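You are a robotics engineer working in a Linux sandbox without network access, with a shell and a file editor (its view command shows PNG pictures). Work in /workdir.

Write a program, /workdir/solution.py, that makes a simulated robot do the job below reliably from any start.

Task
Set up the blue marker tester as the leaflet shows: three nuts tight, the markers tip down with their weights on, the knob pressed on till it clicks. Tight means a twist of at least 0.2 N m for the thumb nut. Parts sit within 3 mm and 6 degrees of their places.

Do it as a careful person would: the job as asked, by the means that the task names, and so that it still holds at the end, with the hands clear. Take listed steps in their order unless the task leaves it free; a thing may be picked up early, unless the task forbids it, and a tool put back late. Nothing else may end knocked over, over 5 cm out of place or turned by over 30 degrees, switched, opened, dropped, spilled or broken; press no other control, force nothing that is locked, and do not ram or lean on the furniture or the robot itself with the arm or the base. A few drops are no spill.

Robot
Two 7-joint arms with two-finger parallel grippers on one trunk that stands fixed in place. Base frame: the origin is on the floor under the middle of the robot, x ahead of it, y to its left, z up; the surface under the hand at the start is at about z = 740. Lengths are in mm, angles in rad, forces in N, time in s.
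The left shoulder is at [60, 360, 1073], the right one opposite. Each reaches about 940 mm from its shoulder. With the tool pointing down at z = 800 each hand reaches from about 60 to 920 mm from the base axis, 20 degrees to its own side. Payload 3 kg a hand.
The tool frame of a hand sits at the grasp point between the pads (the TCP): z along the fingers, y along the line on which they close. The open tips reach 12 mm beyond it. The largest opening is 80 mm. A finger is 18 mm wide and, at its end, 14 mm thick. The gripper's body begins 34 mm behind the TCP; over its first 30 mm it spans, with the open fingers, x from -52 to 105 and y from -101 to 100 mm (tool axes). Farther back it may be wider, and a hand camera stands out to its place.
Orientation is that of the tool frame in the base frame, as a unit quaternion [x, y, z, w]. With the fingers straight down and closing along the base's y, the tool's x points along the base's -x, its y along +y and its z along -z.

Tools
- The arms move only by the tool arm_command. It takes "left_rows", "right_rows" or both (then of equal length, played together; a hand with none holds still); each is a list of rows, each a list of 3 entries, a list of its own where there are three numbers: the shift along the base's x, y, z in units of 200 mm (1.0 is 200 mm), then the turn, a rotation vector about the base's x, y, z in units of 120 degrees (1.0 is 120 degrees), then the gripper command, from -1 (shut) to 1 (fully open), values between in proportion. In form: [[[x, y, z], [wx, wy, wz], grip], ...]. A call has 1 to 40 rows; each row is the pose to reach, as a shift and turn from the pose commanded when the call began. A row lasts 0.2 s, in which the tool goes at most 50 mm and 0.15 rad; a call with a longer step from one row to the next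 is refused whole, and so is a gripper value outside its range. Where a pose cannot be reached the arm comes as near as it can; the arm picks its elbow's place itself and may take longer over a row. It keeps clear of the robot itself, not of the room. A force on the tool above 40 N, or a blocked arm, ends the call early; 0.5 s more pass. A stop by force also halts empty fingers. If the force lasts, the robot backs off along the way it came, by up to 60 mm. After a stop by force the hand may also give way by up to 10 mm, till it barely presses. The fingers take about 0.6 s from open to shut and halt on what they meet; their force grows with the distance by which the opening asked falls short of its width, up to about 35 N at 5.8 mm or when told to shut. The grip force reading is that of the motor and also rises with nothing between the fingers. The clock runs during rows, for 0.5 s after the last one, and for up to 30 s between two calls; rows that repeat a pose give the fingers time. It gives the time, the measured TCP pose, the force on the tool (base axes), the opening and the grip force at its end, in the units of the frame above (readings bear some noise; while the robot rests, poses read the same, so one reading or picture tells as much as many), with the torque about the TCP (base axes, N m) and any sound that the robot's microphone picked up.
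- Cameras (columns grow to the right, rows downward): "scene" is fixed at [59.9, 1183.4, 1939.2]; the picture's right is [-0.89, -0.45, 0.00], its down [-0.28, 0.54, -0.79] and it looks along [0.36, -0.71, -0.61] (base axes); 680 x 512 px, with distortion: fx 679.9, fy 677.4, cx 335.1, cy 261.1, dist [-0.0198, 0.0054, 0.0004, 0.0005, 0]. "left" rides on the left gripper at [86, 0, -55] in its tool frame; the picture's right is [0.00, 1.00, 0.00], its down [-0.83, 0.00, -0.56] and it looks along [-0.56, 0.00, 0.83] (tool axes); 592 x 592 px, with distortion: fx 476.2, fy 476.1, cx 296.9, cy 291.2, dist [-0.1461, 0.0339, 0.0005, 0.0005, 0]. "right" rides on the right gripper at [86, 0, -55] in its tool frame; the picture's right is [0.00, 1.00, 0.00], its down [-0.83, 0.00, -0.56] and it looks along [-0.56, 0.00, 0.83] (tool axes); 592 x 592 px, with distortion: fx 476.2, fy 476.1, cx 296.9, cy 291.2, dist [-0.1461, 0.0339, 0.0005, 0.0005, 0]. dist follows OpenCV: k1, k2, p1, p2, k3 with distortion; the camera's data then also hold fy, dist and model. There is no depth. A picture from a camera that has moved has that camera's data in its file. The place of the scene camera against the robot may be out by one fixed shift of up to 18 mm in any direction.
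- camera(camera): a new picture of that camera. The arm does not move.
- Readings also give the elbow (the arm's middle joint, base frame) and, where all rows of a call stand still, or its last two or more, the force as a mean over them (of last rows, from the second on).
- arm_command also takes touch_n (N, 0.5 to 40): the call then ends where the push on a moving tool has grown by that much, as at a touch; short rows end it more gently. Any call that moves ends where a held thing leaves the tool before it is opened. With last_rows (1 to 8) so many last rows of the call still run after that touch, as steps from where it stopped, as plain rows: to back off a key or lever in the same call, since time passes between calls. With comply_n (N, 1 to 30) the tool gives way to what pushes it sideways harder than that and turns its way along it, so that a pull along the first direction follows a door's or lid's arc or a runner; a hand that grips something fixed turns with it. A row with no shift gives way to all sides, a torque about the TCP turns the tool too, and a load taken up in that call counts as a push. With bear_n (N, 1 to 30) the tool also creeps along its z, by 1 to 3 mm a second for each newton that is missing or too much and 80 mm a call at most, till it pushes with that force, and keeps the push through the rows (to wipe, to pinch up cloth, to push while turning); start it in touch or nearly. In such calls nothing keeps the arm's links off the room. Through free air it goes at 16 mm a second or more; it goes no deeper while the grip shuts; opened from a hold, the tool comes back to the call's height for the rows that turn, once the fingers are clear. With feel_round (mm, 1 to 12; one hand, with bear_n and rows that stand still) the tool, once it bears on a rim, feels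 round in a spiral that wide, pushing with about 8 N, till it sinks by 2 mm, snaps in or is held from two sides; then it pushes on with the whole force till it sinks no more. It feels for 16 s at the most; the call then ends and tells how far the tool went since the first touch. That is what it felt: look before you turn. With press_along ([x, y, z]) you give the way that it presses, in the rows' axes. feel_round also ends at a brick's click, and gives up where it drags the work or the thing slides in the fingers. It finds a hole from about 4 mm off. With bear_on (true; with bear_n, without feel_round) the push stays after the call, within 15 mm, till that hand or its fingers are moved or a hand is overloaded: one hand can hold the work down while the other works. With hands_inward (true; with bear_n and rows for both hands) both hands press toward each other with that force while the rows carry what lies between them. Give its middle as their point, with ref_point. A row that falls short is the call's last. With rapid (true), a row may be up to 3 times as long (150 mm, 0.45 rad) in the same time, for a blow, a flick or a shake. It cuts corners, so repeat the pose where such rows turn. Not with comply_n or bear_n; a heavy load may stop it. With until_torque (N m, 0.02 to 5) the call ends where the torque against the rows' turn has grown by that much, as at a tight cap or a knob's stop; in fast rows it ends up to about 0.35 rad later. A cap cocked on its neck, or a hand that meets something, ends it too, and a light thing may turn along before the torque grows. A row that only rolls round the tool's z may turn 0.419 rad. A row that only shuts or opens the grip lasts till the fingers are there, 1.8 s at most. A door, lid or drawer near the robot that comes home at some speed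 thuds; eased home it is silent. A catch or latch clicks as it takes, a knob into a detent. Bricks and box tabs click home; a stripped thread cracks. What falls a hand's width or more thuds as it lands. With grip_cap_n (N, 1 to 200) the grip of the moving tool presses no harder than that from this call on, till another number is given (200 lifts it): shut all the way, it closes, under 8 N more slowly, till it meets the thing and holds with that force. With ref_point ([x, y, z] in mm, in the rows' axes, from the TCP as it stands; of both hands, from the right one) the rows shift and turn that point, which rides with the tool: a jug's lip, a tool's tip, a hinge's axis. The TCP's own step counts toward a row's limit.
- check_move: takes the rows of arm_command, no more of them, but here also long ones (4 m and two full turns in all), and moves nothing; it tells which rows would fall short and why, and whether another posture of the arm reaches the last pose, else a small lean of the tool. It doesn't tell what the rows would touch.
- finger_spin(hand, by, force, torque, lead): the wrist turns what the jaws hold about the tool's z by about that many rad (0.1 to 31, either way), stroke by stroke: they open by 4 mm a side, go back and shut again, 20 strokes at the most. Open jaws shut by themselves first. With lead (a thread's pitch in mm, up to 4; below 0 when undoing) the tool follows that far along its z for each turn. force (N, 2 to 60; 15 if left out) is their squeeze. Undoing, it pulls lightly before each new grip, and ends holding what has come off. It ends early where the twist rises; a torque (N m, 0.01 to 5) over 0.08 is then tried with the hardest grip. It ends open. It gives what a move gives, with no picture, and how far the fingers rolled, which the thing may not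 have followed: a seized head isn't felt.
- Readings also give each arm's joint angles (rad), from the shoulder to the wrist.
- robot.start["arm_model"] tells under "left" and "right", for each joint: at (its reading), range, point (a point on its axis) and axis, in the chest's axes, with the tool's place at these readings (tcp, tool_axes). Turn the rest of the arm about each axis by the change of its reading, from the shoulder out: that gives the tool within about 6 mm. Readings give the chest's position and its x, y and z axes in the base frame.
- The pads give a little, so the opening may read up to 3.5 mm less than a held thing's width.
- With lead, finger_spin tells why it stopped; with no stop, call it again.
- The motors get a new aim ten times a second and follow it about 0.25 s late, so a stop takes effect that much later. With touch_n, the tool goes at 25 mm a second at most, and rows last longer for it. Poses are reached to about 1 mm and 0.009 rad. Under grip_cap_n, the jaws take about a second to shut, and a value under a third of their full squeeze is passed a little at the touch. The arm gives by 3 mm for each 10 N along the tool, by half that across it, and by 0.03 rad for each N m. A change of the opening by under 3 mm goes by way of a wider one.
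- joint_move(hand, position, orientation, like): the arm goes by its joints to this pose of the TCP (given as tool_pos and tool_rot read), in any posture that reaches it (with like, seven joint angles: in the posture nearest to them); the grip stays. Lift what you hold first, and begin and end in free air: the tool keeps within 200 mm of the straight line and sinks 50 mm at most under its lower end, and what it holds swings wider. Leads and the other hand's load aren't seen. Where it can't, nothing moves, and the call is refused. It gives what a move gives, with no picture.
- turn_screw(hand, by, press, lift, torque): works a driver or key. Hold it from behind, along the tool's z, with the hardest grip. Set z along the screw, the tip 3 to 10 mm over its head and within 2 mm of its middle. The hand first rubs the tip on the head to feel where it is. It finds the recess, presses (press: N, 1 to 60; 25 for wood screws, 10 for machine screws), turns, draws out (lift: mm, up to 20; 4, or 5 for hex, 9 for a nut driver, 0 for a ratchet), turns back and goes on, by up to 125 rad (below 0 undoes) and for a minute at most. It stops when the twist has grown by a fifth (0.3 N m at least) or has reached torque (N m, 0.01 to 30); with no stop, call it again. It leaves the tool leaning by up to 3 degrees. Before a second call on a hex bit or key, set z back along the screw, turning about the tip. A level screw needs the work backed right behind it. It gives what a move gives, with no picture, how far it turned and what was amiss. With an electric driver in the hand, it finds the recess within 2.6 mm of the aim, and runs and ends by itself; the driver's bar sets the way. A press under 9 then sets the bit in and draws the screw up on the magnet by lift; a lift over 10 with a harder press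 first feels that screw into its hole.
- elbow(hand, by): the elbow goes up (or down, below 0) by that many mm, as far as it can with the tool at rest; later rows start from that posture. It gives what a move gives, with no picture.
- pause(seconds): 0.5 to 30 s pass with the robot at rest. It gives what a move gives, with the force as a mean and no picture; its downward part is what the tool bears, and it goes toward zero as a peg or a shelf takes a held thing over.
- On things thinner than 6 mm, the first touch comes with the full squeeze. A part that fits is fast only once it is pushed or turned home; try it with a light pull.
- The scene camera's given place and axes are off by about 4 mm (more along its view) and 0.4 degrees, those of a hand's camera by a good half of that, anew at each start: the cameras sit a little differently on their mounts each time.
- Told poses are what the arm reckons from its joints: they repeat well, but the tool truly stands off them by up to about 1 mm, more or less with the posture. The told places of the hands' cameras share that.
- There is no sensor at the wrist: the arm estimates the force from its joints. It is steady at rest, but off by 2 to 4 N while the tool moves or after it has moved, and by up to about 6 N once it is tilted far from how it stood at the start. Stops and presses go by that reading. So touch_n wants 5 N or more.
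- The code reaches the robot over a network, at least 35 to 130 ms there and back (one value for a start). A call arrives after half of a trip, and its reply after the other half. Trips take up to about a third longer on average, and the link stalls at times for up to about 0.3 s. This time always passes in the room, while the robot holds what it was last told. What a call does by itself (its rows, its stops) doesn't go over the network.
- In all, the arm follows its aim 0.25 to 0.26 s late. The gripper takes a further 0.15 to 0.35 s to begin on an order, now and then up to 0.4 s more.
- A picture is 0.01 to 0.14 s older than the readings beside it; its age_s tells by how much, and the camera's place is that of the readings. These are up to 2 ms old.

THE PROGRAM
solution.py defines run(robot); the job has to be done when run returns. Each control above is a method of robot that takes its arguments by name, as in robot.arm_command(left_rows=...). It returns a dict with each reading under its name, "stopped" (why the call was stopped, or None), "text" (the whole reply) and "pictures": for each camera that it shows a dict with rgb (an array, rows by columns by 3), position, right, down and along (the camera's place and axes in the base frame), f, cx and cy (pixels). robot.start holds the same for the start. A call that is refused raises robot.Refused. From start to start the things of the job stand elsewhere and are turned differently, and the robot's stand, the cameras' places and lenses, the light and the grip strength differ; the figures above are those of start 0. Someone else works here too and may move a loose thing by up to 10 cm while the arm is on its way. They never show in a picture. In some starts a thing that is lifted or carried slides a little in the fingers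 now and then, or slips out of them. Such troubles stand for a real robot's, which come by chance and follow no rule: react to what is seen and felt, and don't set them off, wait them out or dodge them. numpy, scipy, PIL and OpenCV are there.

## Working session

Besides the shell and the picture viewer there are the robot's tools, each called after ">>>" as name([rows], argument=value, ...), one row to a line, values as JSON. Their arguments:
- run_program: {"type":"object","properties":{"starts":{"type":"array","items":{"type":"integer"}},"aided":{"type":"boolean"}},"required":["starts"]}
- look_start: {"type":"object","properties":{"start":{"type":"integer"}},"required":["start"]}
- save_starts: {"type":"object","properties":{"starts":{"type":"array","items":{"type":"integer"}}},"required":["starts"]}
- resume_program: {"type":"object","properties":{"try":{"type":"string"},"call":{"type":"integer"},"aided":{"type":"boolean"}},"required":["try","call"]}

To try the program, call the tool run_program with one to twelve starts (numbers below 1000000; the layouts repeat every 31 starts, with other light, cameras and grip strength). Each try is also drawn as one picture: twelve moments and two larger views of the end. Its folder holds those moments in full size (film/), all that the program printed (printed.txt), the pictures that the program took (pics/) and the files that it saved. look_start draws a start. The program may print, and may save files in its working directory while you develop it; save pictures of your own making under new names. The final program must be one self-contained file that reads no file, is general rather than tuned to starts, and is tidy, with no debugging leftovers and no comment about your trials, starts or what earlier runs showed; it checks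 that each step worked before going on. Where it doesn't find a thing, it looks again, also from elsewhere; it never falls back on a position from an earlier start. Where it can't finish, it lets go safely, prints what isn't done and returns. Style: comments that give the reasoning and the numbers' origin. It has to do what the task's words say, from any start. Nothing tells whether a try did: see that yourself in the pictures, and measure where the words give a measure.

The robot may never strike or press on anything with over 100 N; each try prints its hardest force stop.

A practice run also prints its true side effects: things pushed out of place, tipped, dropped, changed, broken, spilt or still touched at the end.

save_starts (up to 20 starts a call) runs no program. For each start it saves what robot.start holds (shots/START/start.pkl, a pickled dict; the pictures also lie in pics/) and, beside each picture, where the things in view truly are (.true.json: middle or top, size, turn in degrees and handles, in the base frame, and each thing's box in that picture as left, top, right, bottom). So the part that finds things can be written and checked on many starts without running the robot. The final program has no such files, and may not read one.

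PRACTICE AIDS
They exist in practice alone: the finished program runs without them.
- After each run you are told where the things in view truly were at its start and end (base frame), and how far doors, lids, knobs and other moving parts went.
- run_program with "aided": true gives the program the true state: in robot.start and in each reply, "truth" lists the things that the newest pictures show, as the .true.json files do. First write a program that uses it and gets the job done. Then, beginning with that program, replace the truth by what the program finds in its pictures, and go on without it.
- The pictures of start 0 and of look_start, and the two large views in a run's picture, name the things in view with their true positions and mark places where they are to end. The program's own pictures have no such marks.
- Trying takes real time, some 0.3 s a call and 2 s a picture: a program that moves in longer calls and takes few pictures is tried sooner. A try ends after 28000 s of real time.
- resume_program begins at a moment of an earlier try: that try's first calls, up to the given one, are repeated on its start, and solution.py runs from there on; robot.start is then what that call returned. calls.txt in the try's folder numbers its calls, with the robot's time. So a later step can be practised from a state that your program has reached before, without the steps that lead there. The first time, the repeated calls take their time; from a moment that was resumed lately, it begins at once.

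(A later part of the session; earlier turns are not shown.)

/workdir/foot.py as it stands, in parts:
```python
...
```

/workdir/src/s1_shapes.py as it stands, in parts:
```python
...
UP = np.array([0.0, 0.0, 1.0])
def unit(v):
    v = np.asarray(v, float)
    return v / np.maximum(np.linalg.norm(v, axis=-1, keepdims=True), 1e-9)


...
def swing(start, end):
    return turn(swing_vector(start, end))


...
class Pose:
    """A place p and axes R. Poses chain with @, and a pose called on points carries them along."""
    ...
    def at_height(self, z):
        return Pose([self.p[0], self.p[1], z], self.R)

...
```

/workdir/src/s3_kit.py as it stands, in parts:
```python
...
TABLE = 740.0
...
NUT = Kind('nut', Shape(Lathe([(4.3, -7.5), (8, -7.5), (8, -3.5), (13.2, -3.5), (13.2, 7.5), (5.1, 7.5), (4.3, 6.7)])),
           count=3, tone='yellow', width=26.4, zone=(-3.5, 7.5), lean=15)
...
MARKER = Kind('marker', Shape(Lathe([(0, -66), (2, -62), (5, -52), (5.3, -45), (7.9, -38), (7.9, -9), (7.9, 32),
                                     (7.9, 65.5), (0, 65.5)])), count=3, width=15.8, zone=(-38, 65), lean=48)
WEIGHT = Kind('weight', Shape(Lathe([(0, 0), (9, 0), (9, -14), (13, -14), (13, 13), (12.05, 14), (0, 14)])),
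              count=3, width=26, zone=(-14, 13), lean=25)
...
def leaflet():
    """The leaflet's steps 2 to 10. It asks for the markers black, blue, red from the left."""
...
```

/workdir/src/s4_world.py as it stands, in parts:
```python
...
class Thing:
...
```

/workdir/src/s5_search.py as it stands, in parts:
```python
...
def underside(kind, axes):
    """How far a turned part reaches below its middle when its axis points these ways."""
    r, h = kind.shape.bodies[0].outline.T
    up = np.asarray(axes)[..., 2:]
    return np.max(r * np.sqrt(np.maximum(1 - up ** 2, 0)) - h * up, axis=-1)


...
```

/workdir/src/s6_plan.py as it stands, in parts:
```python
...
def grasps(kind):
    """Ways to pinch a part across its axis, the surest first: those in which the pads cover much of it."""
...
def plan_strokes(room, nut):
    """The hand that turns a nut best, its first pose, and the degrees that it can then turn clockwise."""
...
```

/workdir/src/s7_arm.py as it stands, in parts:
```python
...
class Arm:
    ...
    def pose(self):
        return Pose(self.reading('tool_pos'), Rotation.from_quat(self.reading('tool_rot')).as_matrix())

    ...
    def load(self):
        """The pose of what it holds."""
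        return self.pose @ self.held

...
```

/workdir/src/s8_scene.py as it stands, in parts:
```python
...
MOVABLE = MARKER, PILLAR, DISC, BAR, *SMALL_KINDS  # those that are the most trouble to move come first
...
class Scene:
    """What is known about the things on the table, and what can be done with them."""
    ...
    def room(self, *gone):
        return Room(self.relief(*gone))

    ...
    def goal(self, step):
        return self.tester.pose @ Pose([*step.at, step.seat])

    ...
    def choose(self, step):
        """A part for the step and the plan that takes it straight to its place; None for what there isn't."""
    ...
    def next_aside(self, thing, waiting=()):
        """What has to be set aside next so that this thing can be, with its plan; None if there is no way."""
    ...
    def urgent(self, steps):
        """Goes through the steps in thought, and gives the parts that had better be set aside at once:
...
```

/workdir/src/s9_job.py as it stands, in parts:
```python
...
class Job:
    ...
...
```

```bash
        return entry, arm.carrying(upright).shifted(step.left_over * UP)

    def insert(self, arm, step, place):
        """Lowers the part by touch. Once it is 5 mm in, it is steered to its place on the tester: parts with
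        play would else add their errors up. If it stops short, the hand feels round for the way in."""
        thing, room = arm.thing, self.scene.room(arm.thing)
        arm.travel(room, place.shifted((step.depth - step.left_over + HOVER) * UP))
        for attempt in range(3):
            entry, home = self.aim(arm, step, room)
            thing.pose, thing.lodged = self.scene.goal(step).shifted(step.left_over * UP), True
            arm.move(entry.shifted(4 * UP), 8)
            inside = entry.shifted(-min(5, step.depth - step.left_over) * UP)
            arm.feel(entry.shifted(4 * UP), inside, home, home.shifted(-4 * UP), force=TOUCH + 6 * (step.kind is KNOB))
            if self.short(arm, step, home) and attempt:
                arm.play([(arm.pose, 0)] * 2, bear_n=12 + 10 * (step.kind is KNOB), feel_round=4, press_along=[0, 0, -1])
                arm.feel(arm.pose, arm.pose.at_height(home.p[2] - 4))
            if not self.short(arm, step, home):
                return arm.let_go()
            arm.move(entry.shifted(HOVER * UP), 8)
        raise Trouble(f"{step.title} doesn't go home")

    def short(self, arm, step, home):
        if step.kind is KNOB:
            return not self.hands.clicked
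        return arm.pose.p[2] - home.p[2] > (1.8 if step.kind is NUT else 3)

    def check(self, arm, step, thing, height):
        """Looks whether the part, now let go, sits where it should."""
        goal = thing.pose = self.scene.goal(step).shifted(height * UP)
        seen = self.examine(arm, thing, arm.pose.shifted(-20 * UP), arm.opening)
        if not seen:
            raise self.lose(thing)
        if not agree(step.kind, seen, goal, 4, 6):
            thing.pose = seen
            raise Trouble(f"{step.title} doesn't sit right")

    def tighten(self, step, nut):
        """Turns a nut down stroke by stroke, within the angle in which the hand has room. It is tight
        when a slow stroke meets the torque at once."""
        side, start, degrees = plan_strokes(self.scene.room(nut), self.scene.goal(step))
        if not degrees:
            raise Trouble(f'no room to turn {step.title}')
        arm, wide = self.hands.use(side, self.scene.room()), NUT.width + RELEASE
        seen = self.examine(arm, nut, start, wide)
        if not seen:
            raise self.lose(nut)
        start = start.shifted((seen.p - self.scene.goal(step).p) * [1, 1, 0])
        arm.travel(self.scene.room(), start.shifted(28 * UP), wide)
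        if arm.land(self.scene.room(nut), start) > 3:
            raise Trouble(f'the fingers met something at {step.title}')
        stroke, turned, stopped = np.radians(degrees), 0.0, False
        # Twice the turns that the thread has, in case the pads slip.
        while turned < 2 * 2 * np.pi * step.left_over / PITCH:
            arm.set_fingers(0)
            if not arm.grips(NUT):
                raise Trouble(f'{step.title} is not on its thread')
            careful, before = stopped, arm.pose
            stopped = arm.play(arm.screw_rows(-stroke, 0, careful), until_torque=TIGHT)
            angle = lean_and_roll(side, before.p, before.R)[1] - lean_and_roll(side, arm.pose.p, arm.pose.R)[1]
            turned += max(angle, 0.2)
            if careful and stopped and angle < 0.5:
                arm.let_go()
                return arm
            arm.play([(arm.pose, wide)] + arm.screw_rows(angle, wide))
        raise Trouble(f"{step.title} doesn't get tight")


def run(robot):
    job = Job(robot)
    try:
        job.work()
    finally:
        job.empty_hands()
        print('Not done: ' + ', '.join(step.title for step in job.undone) + '.' if job.undone else 'The tester is set up.')
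E
python - <<'E'
def sub(path,old,new):
    s=open(path).read(); assert s.count(old)==1,(path,old,s.count(old)); open(path,'w').write(s.replace(old,new))
sub('/workdir/src/s1_shapes.py','import functools\nimport itertools\n','import contextlib\nimport copy\nimport functools\nimport itertools\nimport re\n')
sub('/workdir/src/s4_world.py','''WIDE = 8, 6, 4, 3, 2, 1.5    # reaches, in pixels, of a fit from a rough place
''','''WIDE = 8, 6, 4, 3, 2, 1.5    # reaches, in pixels, of a fit from a rough place
SEEN = 0.21                  # the score from which a thing counts as seen: chance gives up to 0.17
''')
sub('/workdir/src/s7_arm.py','''    def set_fingers(self, opening):''','''    def screw_rows(self, angle, opening, slowly=False):
        """The rows of a turn about the vertical that follows a right-hand thread. They start from the pose
        as it is, so that no strain builds up from one grip on a fixed thing to the next."""
        start = self.pose
        straight = start.tilt > 178.5
        count = int(abs(angle) / (0.1 if slowly else ROW_ROLL if straight else ROW_TURN)) + 1
        rows = [(Pose(start.p + a * PITCH / (2 * np.pi) * UP, turn(a * (-start.axis if straight else UP)) @ start.R), opening)
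                for a in np.linspace(0, angle, count + 1)[1:]]
        return rows + rows[-1:]

    def set_fingers(self, opening):''')
E
cat > foot.py <<'E'


# ================================================================ DEV FOOTER
import pickle, time, traceback
np.set_printoptions(precision=1, suppress=True, linewidth=220)
LOG = open('log.txt', 'w')
SHOTS, STATE = [], dict(truth=None, job=None, calls=0, tag='', pics=0)
TRUE = {'ring': 'thrust ring', 'nut': 'thumb nut', 'bush': 'guide bush', 'weight': 'load weight', 'knob': 'knob', 'disc': 'test disc',
        'bar': 'bridge bar', 'marker': 'test marker', 'pillar': 'pillar', 'board': 'board', 'tester': 'tester'}
def log(*a):
    job = STATE['job']
    print(f"[{job.hands.readings['time'] if job else 0:6.1f} c{STATE['calls']}]", *a, file=LOG, flush=True)
def fp(p): return 'None' if p is None else f'{p.p} T{p.tilt:.1f}'
def vs_truth(kind, pose):
    ts = [t for t in STATE['truth'] or [] if TRUE[kind.name] in t['name']]
    if pose is None or not ts: return ''
    t = min(ts, key=lambda t: np.linalg.norm(pose.p - t['centre']))
    return f" err {pose.p - t['centre']} trueT{t['tilt']}" if np.linalg.norm(pose.p - t['centre']) < 30 else ' (no truth)'
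class Spy:
    def __init__(s, robot): s.r, s.start, s.Refused = robot, robot.start, robot.Refused
    def camera(s, **k):
        r = s.r.camera(**k); STATE['calls'] += 1; STATE['truth'] = r.get('truth'); return r
    def __getattr__(s, name):
        def call(**k):
            STATE['calls'] += 1
            r = getattr(s.r, name)(**k)
            h = 'left' if 'left_rows' in k or k.get('hand') == 'left' else 'right'
            extra = [l[:160] for l in r['text'].split('\n') if not l.startswith(('left_', 'right_', 'chest', 'time', 'right joints', 'left joints', 'truth', 'stopped in', 'stops so'))]
            opts = {a: b for a, b in k.items() if 'rows' not in a}
            print(f"      . {r['time']} c{STATE['calls']} {h[0]} n{len(k.get(h + '_rows', []))} {opts or ''} p{r[h + '_tool_pos']} F{r[h + '_contact_force']} T{r[h + '_torque']} w{r[h + '_grip_width']} e{r[h + '_elbow'][2]:.0f}",
                  (r['stopped'] or '')[:110], extra or '', file=LOG, flush=True)
            return r
        return call
def wrap(owner, name, after=None, before=None):
    get = (lambda: owner[name]) if isinstance(owner, dict) else (lambda: getattr(owner, name))
    f = get()
    def g(*a, **k):
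        if before: before(*a, **k)
        t = time.process_time(); r = f(*a, **k)
        if after: log(f'{name}:', after(r, *a, **k), f'({time.process_time() - t:.1f}s)')
        return r
    owner.__setitem__(name, g) if isinstance(owner, dict) else setattr(owner, name, g)
def pack(things): return [(t.kind.name, t.pose.p, t.pose.R, t.colour, t.lodged, t.fitted) for t in things]
def keep(r, arm):
    job = STATE['job']
    SHOTS.append(dict(hand=arm.side, pic={**r[0], 'rgb': cv2.imencode('.png', r[0]['rgb'])[1]}, tool=(r[1].p, r[1].R), width=r[2], truth=STATE['truth'], call=STATE['calls'],
                      things=pack(job.scene.things), held=arm.thing and (job.scene.things.index(arm.thing), arm.held.p, arm.held.R),
                      step=job.steps.index(job.undone[0]) if job.undone else 18))
    return f'#{len(SHOTS) - 1}'
def plan_text(p): return 'None' if not p else f'{p.side} price {p.price:.1f} pitch {p.grasp.pitch} at {p.grasp.tool.p} open {p.opening:.0f} pick {p.pick.p} lean {180 - p.pick.tilt:.0f} yaw {p.pick.yaw + 180:.0f} place {p.place.p} lean {180 - p.place.tilt:.0f} yaw {p.place.yaw + 180:.0f}'
wrap(Arm, 'picture', keep)
wrap(Scene, 'take_stock', lambda r, s, v: ''.join(f'\n    {t.colour}{t.kind.name} {fp(t.pose)}' for t in s.things if not t.fitted or t is s.tester) + f'\n    missing {[k.name for k in s.missing(*MOVABLE)]}')
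wrap(Scene, 'urgent', lambda r, s, st: [f'{t.kind.name} {fp(t.pose)}' for t in r])
wrap(Scene, 'refit', lambda r, s, t, v: f'{t.kind.name} {fp(r[0])} score {r[1]:.2f}')
wrap(Scene, 'drift', lambda r, s, *a: f'{r(s.tester.pose.p) - s.tester.pose.p} yaw {r.yaw:.2f}')
wrap(Scene, 'sight', lambda r, s, st, *a: f'goal {r[0].p} mouth {r[1]}')
wrap(Arm, 'look_past_load', lambda r, a: f'held {a.held.p} load {fp(a.load)}' + vs_truth(a.thing.kind, a.load), lambda a: log('   before: held', a.held.p, fp(a.load)))
wrap(Job, 'examine', lambda r, j, a, t, *x: f'{t.kind.name} was {fp(t.pose)} seen {fp(r)}' + vs_truth(t.kind, r))
wrap(Job, 'take', None, lambda j, t, p: log('TAKE', t.colour + t.kind.name, fp(t.pose), plan_text(p)))
wrap(Job, 'set_aside', None, lambda j, t, p: log('ASIDE', t.kind.name))
wrap(Job, 'perform', None, lambda j, s: log('STEP', s.title))
wrap(Job, 'short', lambda r, j, a, s, h: f'{r} {a.pose.p - h.p}')
wrap(globals(), 'plan_strokes', lambda r, *a: f'{r[0]} {fp(r[1])} {r[2]}')
wrap(globals(), 'true_mount', lambda r, *a: f'{r[0].p} {r[1]:.2f}')
_init = Job.__init__
def _new(j, robot): _init(j, robot); STATE['job'] = j
Job.__init__ = _new
_print, _run = print, run
def print(*a, **k):
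    if 'file' in k: return _print(*a, **k)
    log('PRINT', *a)
    if not str(a[0]).startswith('Fitted'): _print(f"t{STATE['job'].hands.readings['time']:.0f} c{STATE['calls']}", *[str(x)[:200] for x in a])
def run(robot):
    try:
        _run(Spy(robot))
    except Exception:
        _print(traceback.format_exc()[-1500:]); log(traceback.format_exc())
    job = STATE['job']
    pickle.dump(dict(shots=SHOTS, ground=cv2.imencode('.png', (job.scene.ground - TABLE).astype(np.uint16))[1],
                     cams={s: (a.mount.p, a.mount.R, a.cast) for s, a in job.hands.arms.items() if a.mount}), open('shots.pkl', 'wb'))
E
cat > build.sh <<'E'
#!/bin/sh
# ./build.sh -> with the logging footer; ./build.sh final -> without
cd /workdir
cat src/s*.py > solution.py
[ "$1" = final ] || cat foot.py >> solution.py
python -c "import ast;ast.parse(open('/workdir/solution.py').read())" && wc -l solution.py
E
chmod +x build.sh; ./build.sh; python -c "
import pyflakes" 2>&1 | tail -1
```

```text
2007 solution.py
ModuleNotFoundError: No module named 'pyflakes'
```

```bash
cd /workdir; export OMP_NUM_THREADS=1; cat > /tmp/h.py <<'E'
import sys; sys.path.insert(0,'/workdir')
from dev import *
W=pickle.load(open('/workdir/worlds.pkl','rb'))
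def world(n):
    sc=Scene(); sc.things=[Thing(globals()[k.upper()],Pose(p,R),c) for k,p,R,c in W[n][0]]; sc.ground=W[n][1]; sc.tester=sc.things[0]; sc.tester.fitted=True
    if n==18:
        t=[t for t in sc.things if t.kind is WEIGHT and t.pose.tilt>80][0]; t.pose=Pose([539,-134,754])
    if n==0: sc.things.append(Thing(MARKER,Pose([819,166,820]),'red'))
    return sc
def one(n):
    sc=world(n); s=[f'{n}:']; t0=time.time(); steps=leaflet()
    def way(t):
        f=sc.next_aside(t)
        if not f: s.append(f'[X {t.kind.name} {t.pose.p.round()} T{t.pose.tilt:.0f}]'); return False
        o,p=f; pose=p.target
        axis=unit(pose.axis*[1,1,0]) if pose.tilt>45 else UP
        o.pose=Pose(pose.p,swing(pose.axis,axis)@pose.R).at_height(TABLE+(underside(o.kind,axis) if o.kind.turned else -o.kind.bottom)); o.moves+=1
        s.append(f'R{o.kind.name}:{p.side[0]}{p.grasp.pitch}/{p.price:.0f}'); return True
    for t in sc.urgent(steps):
        m=t.moves
        for _ in range(10):
            if t.moves==m and not way(t): break
    s.append(f'|{time.time()-t0:.0f}s|')
    for st in steps:
        for _ in range(14):
            t,p=sc.choose(st)
            if p or not way(t): break
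        if p and p.price>9: s.append(f'{st.kind.name}:{p.side[0]}{p.grasp.pitch}/{p.price:.0f}')
        if not p: s.append(f'FAIL {st.title}')
        t.pose=sc.goal(st)
        if st.kind is NUT:
            side,start,deg=plan_strokes(sc.room(t),t.pose); s.append(f'({side and side[0]}{deg:.0f}/{start and 180-start.tilt:.0f})')
        t.fitted=True
    print(*s,f'{time.time()-t0:.0f}s',flush=True)
if __name__=='__main__':
    for k in MOVABLE: grasps(k)
    from multiprocessing import Pool
    cv2.setNumThreads(1)
    Pool(2).map(one,list(map(int,sys.argv[1:])) or range(31),1)
E
timeout 570 python /tmp/h.py 2>&1 | tail -40
```

```text
0: |7s| Rring:r31/8 (r90/0) (r112/6) (r225/0) Rbush:l0/1 Rweight:l-10/3 13s
2: |4s| (r90/0) Rbush:r0/0 (r225/0) (r225/0) 8s
1: |10s| nut:r-10/14 (r90/0) Rweight:r0/0 (l225/0) (r218/0) Rbush:l-133/32 Rbush:l-42/11 21s
4: [X ring [939. 262. 745.] T180] Rbar:r0/2 |7s| [X ring [939. 262. 745.] T180] FAIL the thrust ring (l90/0) (l225/0) (r225/0) 11s
5: Rbush:r3/2 |16s| (r90/0) (r225/0) Rmarker:l-55/17 Rnut:l-25/15 (r225/0) marker:l-47/14 28s
3: Rnut:r-31/6 Rbar:l0/10 Rnut:r0/0 [X bush [635. 219. 754.] T90] |29s| (l90/0) (l225/0) (r225/0) Rbush:l-42/12 [X bush [635. 219. 754.] T90] FAIL the right bush 45s
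7: Rbar:l0/5 [X bush [795.  38. 755.] T0] |30s| (l90/0) (l225/0) (r225/0) [X bush [795.  38. 755.] T0] FAIL the right bush 51s
6: Rring:l-25/9 Rbar:l0/2 [X nut [578. 157. 753.] T90] |48s| (r90/0) (r112/6) [X nut [578. 157. 753.] T90] FAIL the right nut (r225/0) Rweight:r0/0 Rbush:r-42/15 Rweight:r37/7 85s
9: Rring:r0/2 Rbar:l0/3 |10s| (l90/0) (l225/0) (r225/0) Rbush:r-42/12 15s
8: Rnut:r0/0 Rbar:r10/9 Rmarker:l-42/15 Rbush:r3/5 |47s| (l90/0) (l225/0) Rnut:l-3/2 (r225/0) marker:l-42/14 51s
11: Rbar:r0/3 |8s| Rring:l-15/14 (r90/0) (r225/0) (r225/0) Rweight:l0/2 13s
10: [X weight [ 502. -317.  753.] T90] |21s| (r90/0) (r225/0) (r225/0) Rbush:l0/0 Rweight:l-6/1 [X weight [ 502. -317.  753.] T90] FAIL the right weight 37s
12: [X weight [845.  75. 754.] T0] |23s| (l90/0) (l225/0) Rnut:l6/1 (r225/0) Rbush:l133/29 Rbush:l133/28 Rbush:l133/28 Rbush:l133/28 Rbush:l133/28 Rbush:l133/28 Rbush:l133/28 Rbush:l133/28 Rbush:l133/28 Rbush:l133/28 Rbush:l133/28 Rbush:l133/28 Rbush:l133/28 Rbush:l133/28 FAIL the right bush [X weight [845.  75. 754.] T0] FAIL the right weight 79s
13: Rbush:r0/0 Rnut:r0/0 Rbar:l0/3 Rmarker:r-42/16 Rbush:r42/16 |61s| (r90/0) (l225/0) (r225/0) Rmarker:r-42/14 Rbush:l-31/10 marker:r-42/13 marker:r-42/14 73s
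15: [X ring [803.  70. 748.] T13] |8s| [X ring [803.  70. 748.] T13] FAIL the thrust ring (l90/0) Rbush:r0/1 (l225/0) (r225/0) 15s
14: Rbar:r0/14 [X weight [ 601. -163.  753.] T90] |29s| (r90/0) (r225/0) Rnut:l0/0 (r225/0) Rmarker:l-42/14 Rmarker:l-42/14 Rbush:l31/18 marker:l-42/14 marker:l-47/16 [X weight [ 601. -163.  753.] T90] FAIL the right weight 67s
17: Rweight:l-10/10 |18s| (r90/0) Rbush:r0/0 (l225/0) (r225/0) 23s
18: Rbush:l0/0 Rnut:r-20/6 Rbar:r0/2 |9s| (r90/0) pillar:r-31/10 (l98/6) Rnut:l0/0 (r225/0) Rweight:l-31/11 14s
16: [X bar [ 555. -179.  745.] T0] Rweight:r3/3 [X weight [ 591. -181.  753.] T90] |55s| Rpillar:l-10/2 Rmarker:r-42/16 Rring:l-15/14 (r90/0) [X bar [ 555. -179.  745.] T0] FAIL the bar (r225/0) Rnut:l0/0 (r225/0) Rbush:l0/0 marker:r-42/14 [X weight [ 591. -181.  753.] T90] FAIL the right weight 89s
20: Rweight:r0/0 Rring:r-31/14 Rbar:r0/5 |25s| (r90/0) (r225/0) Rnut:l0/0 (r225/0) Rbush:l0/2 Rweight:l-42/12 33s
19: Rnut:r-37/13 Rbar:r3/16 [X weight [847. -22. 754.] T0] |29s| (r90/0) (r225/0) Rnut:l20/6 (r225/0) Rweight:l-3/1 [X weight [847. -22. 754.] T0] FAIL the right weight 47s
21: Rring:r0/2 Rbar:l0/5 [X weight [ 800. -213.  753.] T90] |14s| (r90/0) (r225/0) Rnut:l-3/1 (r225/0) Rbush:l20/14 [X weight [ 800. -213.  753.] T90] FAIL the right weight 22s
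22: Rring:l0/2 Rbar:l0/3 Rbush:r31/6 [X bush [859.  58. 755.] T180] |19s| (r90/0) pillar:r-31/10 (l98/6) Rnut:l0/0 (r225/0) [X bush [859.  58. 755.] T180] FAIL the right bush Rweight:l133/30 Rweight:r-42/12 29s
23: Rweight:r-10/7 |14s| Rring:l-3/4 (r90/0) (r225/0) (r225/0) Rbush:l0/2 Rweight:l0/0 19s
25: Rbush:r0/0 Rbush:r-31/5 Rbar:r0/2 [X nut [897.  80. 748.] T0] [X weight [ 863. -303.  753.] T90] |19s| Rring:l-6/3 (r90/0) (r225/0) [X nut [897.  80. 748.] T0] FAIL the right nut (r225/0) Rweight:l6/0 [X weight [ 863. -303.  753.] T90] FAIL the right weight 28s
24: Rbar:r6/7 [X weight [510. 160. 753.] T90] |37s| (l90/0) (l225/0) (r225/0) [X weight [510. 160. 753.] T90] FAIL the right weight 58s
27: Rbar:l-10/9 |8s| (r90/0) (r225/0) Rnut:l0/1 (r225/0) Rweight:l-31/6 13s
26: Rnut:l47/10 Rbar:l-3/3 Rbush:l0/10 |33s| (l52/3) bar:r-3/13 (l225/0) (r225/0) 37s
29: [X nut [888. 103. 747.] T0] |9s| (r90/0) (r225/0) [X nut [888. 103. 747.] T0] FAIL the right nut (r225/0) Rbush:l0/1 17s
28: |15s| (l90/0) Rbush:l-42/12 Rnut:l0/0 (l225/0) Rnut:l0/0 (r225/0) Rbush:l-37/20 26s
```

>>> run_program(starts=[2], aided=true)

```text
start 2: the program ran to its end; ended at 1207 s after 629 calls; force stops 0; side effects: none; picture: runs/021_start2/film.png
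truly, at the start (base frame, mm): thrust ring middle [597.0, -195.0, 745.0], turned -85.0 degrees; test disc middle [724.0, -423.0, 750.0], turned 173.0 degrees; pillar middle [734.0, 15.0, 785.0], turned -91.0 degrees; pillar middle [734.0, -31.0, 785.0], turned -91.0 degrees; bridge bar middle [458.0, -334.0, 745.0], turned 113.0 degrees; guide bush middle [609.0, -12.0, 765.0], turned -49.0 degrees; test marker middle [784.0, -33.0, 820.0], turned -91.0 degrees; load weight middle [426.0, -129.0, 754.0], turned -37.0 degrees; guide bush middle [439.0, -327.0, 765.0], turned 134.0 degrees; test marker middle [783.0, -79.0, 820.0], turned -91.0 degrees; load weight middle [512.0, -12.0, 754.0], turned -163.0 degrees; guide bush middle [617.0, 112.0, 755.0], turned 50.0 degrees; test marker middle [783.0, 14.0, 820.0], turned -91.0 degrees; load weight middle [546.0, -376.0, 754.0], turned -8.0 degrees; thumb nut middle [560.0, -304.0, 747.0], turned -150.0 degrees; thumb nut middle [494.0, -194.0, 747.0], turned 170.0 degrees
truly, at the end (base frame, mm): test disc middle [700.0, -239.0, 800.0], turned -165.0 degrees; pillar middle [742.0, -328.0, 815.0], turned -165.0 degrees; pillar middle [743.0, -152.0, 815.0], turned 164.0 degrees; bridge bar middle [742.0, -240.0, 855.0], turned 90.0 degrees; guide bush middle [743.0, -240.0, 859.0], turned -56.0 degrees; test marker middle [742.0, -201.0, 862.0], turned -112.0 degrees; load weight middle [744.0, -242.0, 928.0], turned -51.0 degrees; guide bush middle [742.0, -200.0, 859.0], turned 137.0 degrees; test marker middle [743.0, -240.0, 862.0], turned -143.0 degrees; load weight middle [740.0, -281.0, 928.0], turned 174.0 degrees; guide bush middle [742.0, -280.0, 859.0], turned 29.0 degrees; test marker middle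 [741.0, -280.0, 862.0], turned -68.0 degrees; load weight middle [741.0, -202.0, 928.0], turned 7.0 degrees; thumb nut middle [700.0, -240.0, 817.0], turned -160.0 degrees; thumb nut middle [742.0, -328.0, 867.0], turned 123.0 degrees; thumb nut middle [742.0, -152.0, 867.0], turned -41.0 degrees
t94 c43 Looking again: the ring is not where it was.
t832 c416 Looking again: the right nut doesn't get tight.
t1207 c629 The tester is set up.
```

View /workdir/runs/021_start2/film.png

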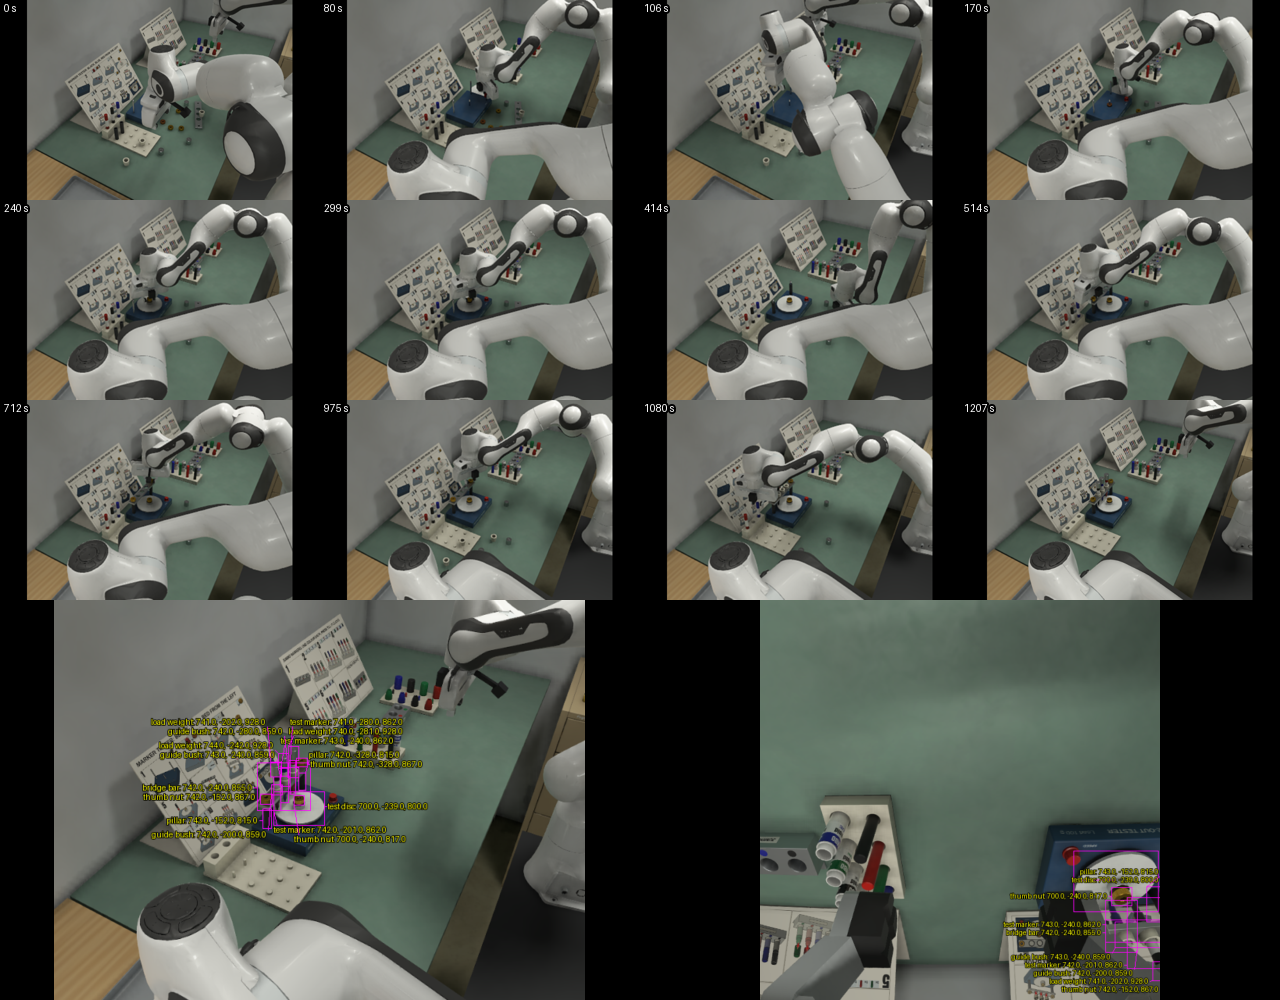

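```bash
cd /workdir; grep -v "^      \." runs/021_start2/log.txt | grep -v "picture:" | cut -c1-210 | head -150
```

```text
[  18.6 c18] true_mount: [ 87.1   0.5 -57.1] 0.87 (1.1s)
[  18.6 c18] true_mount: [ 85.8  -2.5 -53. ] 0.88 (1.1s)
[  18.6 c18] refit: pillar [737.3 -80.4 785. ] T1.5 score 0.05 (0.1s)
[  18.6 c18] refit: pillar [733.8 -30.8 785. ] T0.0 score 0.76 (0.1s)
[  18.6 c18] refit: pillar [734.3  15.3 785. ] T0.1 score 0.81 (0.1s)
[  18.6 c18] refit: marker [783.4 -78.8 820. ] T1.1 score 0.52 (0.1s)
[  18.6 c18] refit: marker [783.9 -32.8 820. ] T1.1 score 0.41 (0.1s)
[  18.6 c18] refit: marker [782.7  15.  820. ] T1.2 score 0.44 (0.1s)
[  18.6 c18] take_stock: 
    tester [ 700.  -239.7  780. ] T0.0
    board [683.9 -30.4 750. ] T0.0
    disc [ 722.5 -423.6  750. ] T0.0
    bar [ 457.  -334.9  745. ] T0.0
    pillar [734.3  15.3 785. ] T0.1
    pillar [733.8 -30.8 785. ] T0.0
    bluemarker [783.4 -78.8 820. ] T1.1
    redmarker [782.7  15.  820. ] T1.2
    blackmarker [783.9 -32.8 820. ] T1.1
    bush [617.4 112.3 755. ] T0.0
    nut [ 559.  -303.8  747.5] T0.0
    knob [ 502.8 -567.1  749. ] T0.0
    bush [609.1 -11.4 765. ] T0.0
    bush [ 438.  -326.7  765. ] T0.0
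    ring [ 597.1 -194.5  745. ] T0.0
    weight [ 426.1 -129.2  754. ] T0.0
    nut [ 542.1 -173.5  747.5] T0.0
    nut [ 493.5 -193.9  747.5] T0.0
    weight [511.6 -12.  754. ] T0.0
    weight [ 544.9 -376.1  754. ] T0.0
    missing [] (28.1s)
[  18.6 c18] urgent: [] (4.0s)
[  18.6 c18] STEP the knob
[  18.6 c18] TAKE knob [ 502.8 -567.1  749. ] T0.0 right price 1.1 pitch 0 at [0.  0.  4.8] open 36 pick [ 502.8 -567.1  753.8] lean 0 yaw 315 place [ 641.9 -321.6  793.8] lean 0 yaw 52
[  64.4 c22] examine: knob was [ 502.8 -567.1  749. ] T0.0 seen [ 503.9 -566.5  749. ] T0.0 (0.2s)
[  79.5 c28]    before: held [-0.  0.  5.] [ 641.8 -321.   816.4] T0.3
[  79.5 c29] look_past_load: held [ 0.6 -0.   3.5] load [ 641.4 -321.5  817.9] T8.1 (0.1s)
[  79.5 c29] drift: [-1.2  0.9 -0.1] yaw 0.03 (0.0s)
[  79.5 c29] sight: goal [ 641.9 -321.4  788.9] mouth [ 641.9 -321.4  789.9] (0.1s)
[  80.9 c30]    before: held [ 0.6 -0.   3.5] [ 641.9 -322.2  816.8] T0.3
[  80.9 c31] look_past_load: held [-0.1 -0.   3.1] load [ 642.3 -321.7  817.3] T9.1 (0.1s)
[  80.9 c31] drift: [-1.  -0.3 -0.2] yaw -0.01 (0.1s)
[  80.9 c31] sight: goal [ 641.6 -321.8  788.8] mouth [ 641.6 -321.8  789.8] (0.1s)
[  82.3 c32]    before: held [-0.1 -0.   3.1] [ 641.3 -321.6  817.3] T0.2
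[  82.3 c33] look_past_load: held [-0.1 -0.   3.1] load [ 641.3 -321.6  817.3] T0.3 (0.1s)
[  82.3 c33] drift: [-1.2  0.7 -0.1] yaw 0.05 (0.1s)
[  82.3 c33] sight: goal [ 642.  -321.7  788.9] mouth [ 642.  -321.7  789.9] (0.1s)
[  85.2 c35] short: False [-0.5 -0.5  1. ] (0.0s)
[  85.2 c35] short: False [-0.5 -0.5  1. ] (0.0s)
[  90.0 c39] refit: knob [ 642.4 -321.1  788.9] T0.4 score 0.60 (0.0s)
[  90.0 c39] examine: knob was [ 641.9 -321.6  789. ] T0.0 seen [ 642.4 -321.1  788.9] T0.4 (0.1s)
[  90.0 c39] PRINT Fitted the knob.
[  90.0 c39] STEP the thrust ring
[  90.0 c39] TAKE ring [ 597.1 -194.5  745. ] T0.0 right price 2.6 pitch 0 at [0.  0.  8.8] open 42 pick [ 597.1 -194.5  753.8] lean 0 yaw 360 place [ 700.  -239.7  793.8] lean 0 yaw 52
[  93.8 c43] examine: ring was [ 597.1 -194.5  745. ] T0.0 seen None (0.4s)
[  93.8 c43] PRINT Looking again: the ring is not where it was.
[ 117.7 c64] refit: board [683.9 -30.3 750. ] T0.0 score 0.53 (0.7s)
[ 117.7 c64] refit: disc [ 723.6 -423.2  750. ] T0.0 score 0.64 (0.1s)
[ 117.7 c64] refit: bar [ 458.  -333.7  745. ] T0.0 score 0.47 (0.2s)
[ 117.7 c64] refit: pillar [734.3  15.1 785. ] T0.1 score 0.84 (0.1s)
[ 117.7 c64] refit: pillar [733.8 -30.9 785. ] T0.1 score 0.78 (0.1s)
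[ 117.7 c64] refit: marker [783.5 -78.8 820. ] T1.0 score 0.51 (0.1s)
[ 117.7 c64] refit: marker [782.6  14.4 820. ] T1.4 score 0.42 (0.1s)
[ 117.7 c64] refit: marker [783.7 -32.9 820. ] T0.9 score 0.52 (0.1s)
[ 117.7 c64] refit: pillar [733.4 -74.9 785. ] T1.8 score 0.04 (0.1s)
[ 117.7 c64] take_stock: 
    tester [ 700.  -239.7  780. ] T0.0
    board [683.9 -30.4 750. ] T0.0
    disc [ 722.5 -423.6  750. ] T0.0
    bar [ 457.  -334.9  745. ] T0.0
    pillar [734.3  15.3 785. ] T0.1
    pillar [733.8 -30.8 785. ] T0.0
    bluemarker [783.4 -78.8 820. ] T1.1
    redmarker [782.7  15.  820. ] T1.2
    blackmarker [783.9 -32.8 820. ] T1.1
    bush [617.4 112.3 755. ] T0.0
    nut [ 559.  -303.8  747.5] T0.0
    bush [609.1 -11.4 765. ] T0.0
    bush [ 438.  -326.7  765. ] T0.0
    weight [ 426.1 -129.2  754. ] T0.0
    nut [ 542.1 -173.5  747.5] T0.0
    nut [ 493.5 -193.9  747.5] T0.0
    weight [511.6 -12.  754. ] T0.0
    weight [ 544.9 -376.1  754. ] T0.0
    ring [ 576.8 -137.1  745. ] T0.0
    missing [] (9.4s)
[ 117.7 c64] urgent: [] (3.5s)
[ 117.7 c64] STEP the thrust ring
[ 117.7 c64] TAKE ring [ 576.8 -137.1  745. ] T0.0 right price 5.5 pitch 0 at [0.  0.  8.8] open 42 pick [ 576.8 -137.1  753.8] lean 0 yaw 38 place [ 700.  -239.7  793.8] lean 0 yaw 52
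[ 142.1 c67] examine: ring was [ 576.8 -137.1  745. ] T0.0 seen [ 576.1 -137.1  745. ] T0.0 err [-0.9 -0.1 -0. ] trueT0 (0.2s)
[ 152.1 c73]    before: held [-0.4 -0.   8.2] [ 700.1 -240.1  842.9] T0.1
[ 152.1 c74] look_past_load: held [-0.6  0.   8.1] load [ 700.2 -239.9  843. ] T1.2 err [ 0.2  0.1 -0. ] trueT0 (0.1s)
[ 152.1 c74] drift: [-0.4 -0.2 -0.8] yaw -0.04 (0.0s)
[ 152.1 c74] sight: goal [ 700.1 -239.3  784.2] mouth [ 700.1 -239.3  819.3] (0.1s)
[ 156.4 c76] short: False [0.3 0.5 0.8] (0.0s)
[ 156.4 c76] short: False [0.3 0.5 0.8] (0.0s)
[ 160.9 c80] refit: ring [ 700.1 -239.3  785.2] T0.4 score 0.86 (0.0s)
[ 160.9 c80] examine: ring was [ 700.  -239.7  785. ] T0.0 seen [ 700.1 -239.3  785.2] T0.4 err [ 0.1 -0.3  0.2] trueT0 (0.1s)
[ 160.9 c80] PRINT Fitted the thrust ring.
[ 160.9 c80] STEP the disc
[ 160.9 c80] TAKE disc [ 722.5 -423.6  750. ] T0.0 right price 0.5 pitch 0 at [0.  0.  8.5] open 45 pick [ 722.5 -423.6  758.5] lean 0 yaw 37 place [ 700.  -239.7  808.5] lean 0 yaw 60
[ 164.8 c82] refit: disc [ 723.7 -422.6  750. ] T0.0 score 0.70 (0.0s)
[ 164.8 c82] examine: disc was [ 722.5 -423.6  750. ] T0.0 seen [ 723.7 -422.6  750. ] T0.0 err [-0.3  0.4 -0. ] trueT0 (0.1s)
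[ 176.9 c88]    before: held [ 0.1 -0.   8.3] [ 699.5 -238.9  848.3] T0.1
[ 176.9 c89] look_past_load: held [0.1 0.  8. ] load [ 699.6 -238.8  848.6] T0.4 err [-0.4  1.2  0.6] trueT0 (0.1s)
[ 176.9 c89] drift: [0.  0.7 0.1] yaw -0.02 (0.0s)
[ 176.9 c89] sight: goal [ 700.  -239.   800.1] mouth [ 700.  -239.   820.1] (0.1s)
[ 180.7 c91] short: False [-0.   0.5  0.5] (0.0s)
[ 180.7 c91] short: False [-0.   0.5  0.5] (0.0s)
[ 184.8 c95] refit: disc [ 700.2 -238.8  799.8] T0.1 score 0.82 (0.0s)
[ 184.8 c95] examine: disc was [ 700.  -239.7  800. ] T0.0 seen [ 700.2 -238.8  799.8] T0.1 err [ 0.2  0.2 -0.2] trueT0 (0.1s)
[ 184.8 c95] PRINT Fitted the disc.
[ 184.8 c95] STEP the nut on the spindle
[ 184.8 c95] TAKE nut [ 559.  -303.8  747.5] T0.0 right price 0.7 pitch -3 at [0.  0.  9.3] open 40 pick [ 559.  -303.8  756.8] lean 3 yaw 45 place [ 700.  -239.7  833.8] lean 3 yaw 52
[ 187.9 c97] examine: nut was [ 559.  -303.8  747.5] T0.0 seen [ 560.  -303.6  747.5] T0.0 err [-0.   0.4  0.5] trueT0 (0.2s)
[ 198.0 c103]    before: held [0.1 0.  9.1] [ 699.9 -239.3  845.5] T0.1
[ 198.0 c104] look_past_load: held [0.1 0.  9.1] load [ 699.9 -239.3  845.6] T1.1 err [-0.1  0.7 -0.4] trueT0 (0.1s)
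[ 198.0 c104] drift: [0.2 0.8 0.5] yaw -0.00 (0.1s)
[ 198.0 c104] sight: goal [ 700.5 -238.8  818. ] mouth [ 700.5 -238.8  820.5] (0.1s)
[ 201.1 c106] short: False [0.2 0.4 0.3] (0.0s)
[ 201.1 c106] short: False [0.2 0.4 0.3] (0.0s)
[ 205.5 c110] refit: nut [ 699.8 -239.5  825.2] T0.2 score 0.69 (0.0s)
[ 205.5 c110] examine: nut was [ 700.  -239.7  824.5] T0.0 seen [ 699.8 -239.5  825.2] T0.2 err [-0.2  0.5  0.2] trueT0 (0.1s)
[ 205.5 c110] plan_strokes: right [ 700.  -239.7  825.3] T180.0 90.0 (0.1s)
[ 208.7 c112] refit: nut [ 700.3 -239.6  825.2] T0.5 score 0.71 (0.0s)
[ 208.7 c112] examine: nut was [ 700.  -239.7  824.5] T0.0 seen [ 700.3 -239.6  825.2] T0.5 err [0.3 0.4 0.2] trueT0 (0.1s)
[ 345.8 c196] refit: nut [ 700.3 -239.6  817.8] T0.3 score 0.74 (0.0s)
[ 345.8 c196] examine: nut was [ 700.  -239.7  817.5] T0.0 seen [ 700.3 -239.6  817.8] T0.3 err [0.3 0.4 0.8] trueT0 (0.1s)
[ 345.8 c196] PRINT Fitted the nut on the spindle.
[ 345.8 c196] STEP the left pillar
[ 345.8 c196] TAKE pillar [733.8 -30.8 785. ] T0.0 right price 4.1 pitch 10 at [ 0.   0.  28.4] open 32 pick [733.8 -30.8 813.4] lean 10 yaw 194 place [ 742.2 -151.7  843.4] lean 10 yaw 90
[ 350.5 c198] refit: pillar [734.3 -30.4 785. ] T0.2 score 0.84 (0.0s)
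[ 350.5 c198] examine: pillar was [733.8 -30.8 785. ] T0.0 seen [734.3 -30.4 785. ] T0.2 err [0.3 0.6 0. ] trueT0 (0.1s)
[ 364.3 c204]    before: held [-4.7  0.  27.7] [ 742.1 -151.4  922.9] T0.1
[ 364.3 c205] look_past_load: held [-4.7  0.  27. ] load [ 742.  -151.3  923.6] T0.5 err [ 0.  -0.3  0.6] trueT0 (0.1s)
[ 364.3 c205] drift: [0.2 0.4 0. ] yaw -0.03 (0.1s)
[ 364.3 c205] sight: goal [ 742.3 -151.9  815. ] mouth [ 742.3 -151.9  870. ] (0.1s)
[ 370.4 c207] short: False [ 0.  -0.2  0.3] (0.0s)
[ 370.4 c207] short: False [ 0.  -0.2  0.3] (0.0s)
[ 375.5 c211] refit: pillar [ 742.7 -151.8  815. ] T0.3 score 0.76 (0.0s)
[ 375.5 c211] examine: pillar was [ 742.2 -151.7  815. ] T0.0 seen [ 742.7 -151.8  815. ] T0.3 err [-0.3  0.2 -0. ] trueT0 (0.1s)
[ 375.5 c211] PRINT Fitted the left pillar.
[ 375.5 c211] STEP the right pillar
[ 375.5 c211] TAKE pillar [734.3  15.3 785. ] T0.1 right price 2.0 pitch 10 at [ 0.   0.  28.4] open 32 pick [734.4  15.3 813.4] lean 10 yaw 164 place [ 741.9 -327.7  843.4] lean 10 yaw 90
[ 380.3 c213] refit: pillar [734.2  15.6 785. ] T0.3 score 0.82 (0.0s)
[ 380.3 c213] examine: pillar was [734.3  15.3 785. ] T0.1 seen [734.2  15.6 785. ] T0.3 err [0.2 0.6 0. ] trueT0 (0.1s)
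[ 392.9 c219]    before: held [-4.9 -0.  28.9] [ 742.2 -328.2  923.3] T0.2
[ 392.9 c220] look_past_load: held [-4.9 -0.1 28.9] load [ 742.2 -328.2  923.3] T0.6 err [ 0.2 -0.2 -0.7] trueT1 (0.1s)
[ 392.9 c220] drift: [ 0.8 -0.2 -0.1] yaw 0.02 (0.1s)
[ 392.9 c220] sight: goal [ 742.5 -327.8  814.9] mouth [ 742.5 -327.8  869.9] (0.1s)
[ 399.4 c222] short: False [ 0.2  0.1 -0. ] (0.0s)
```

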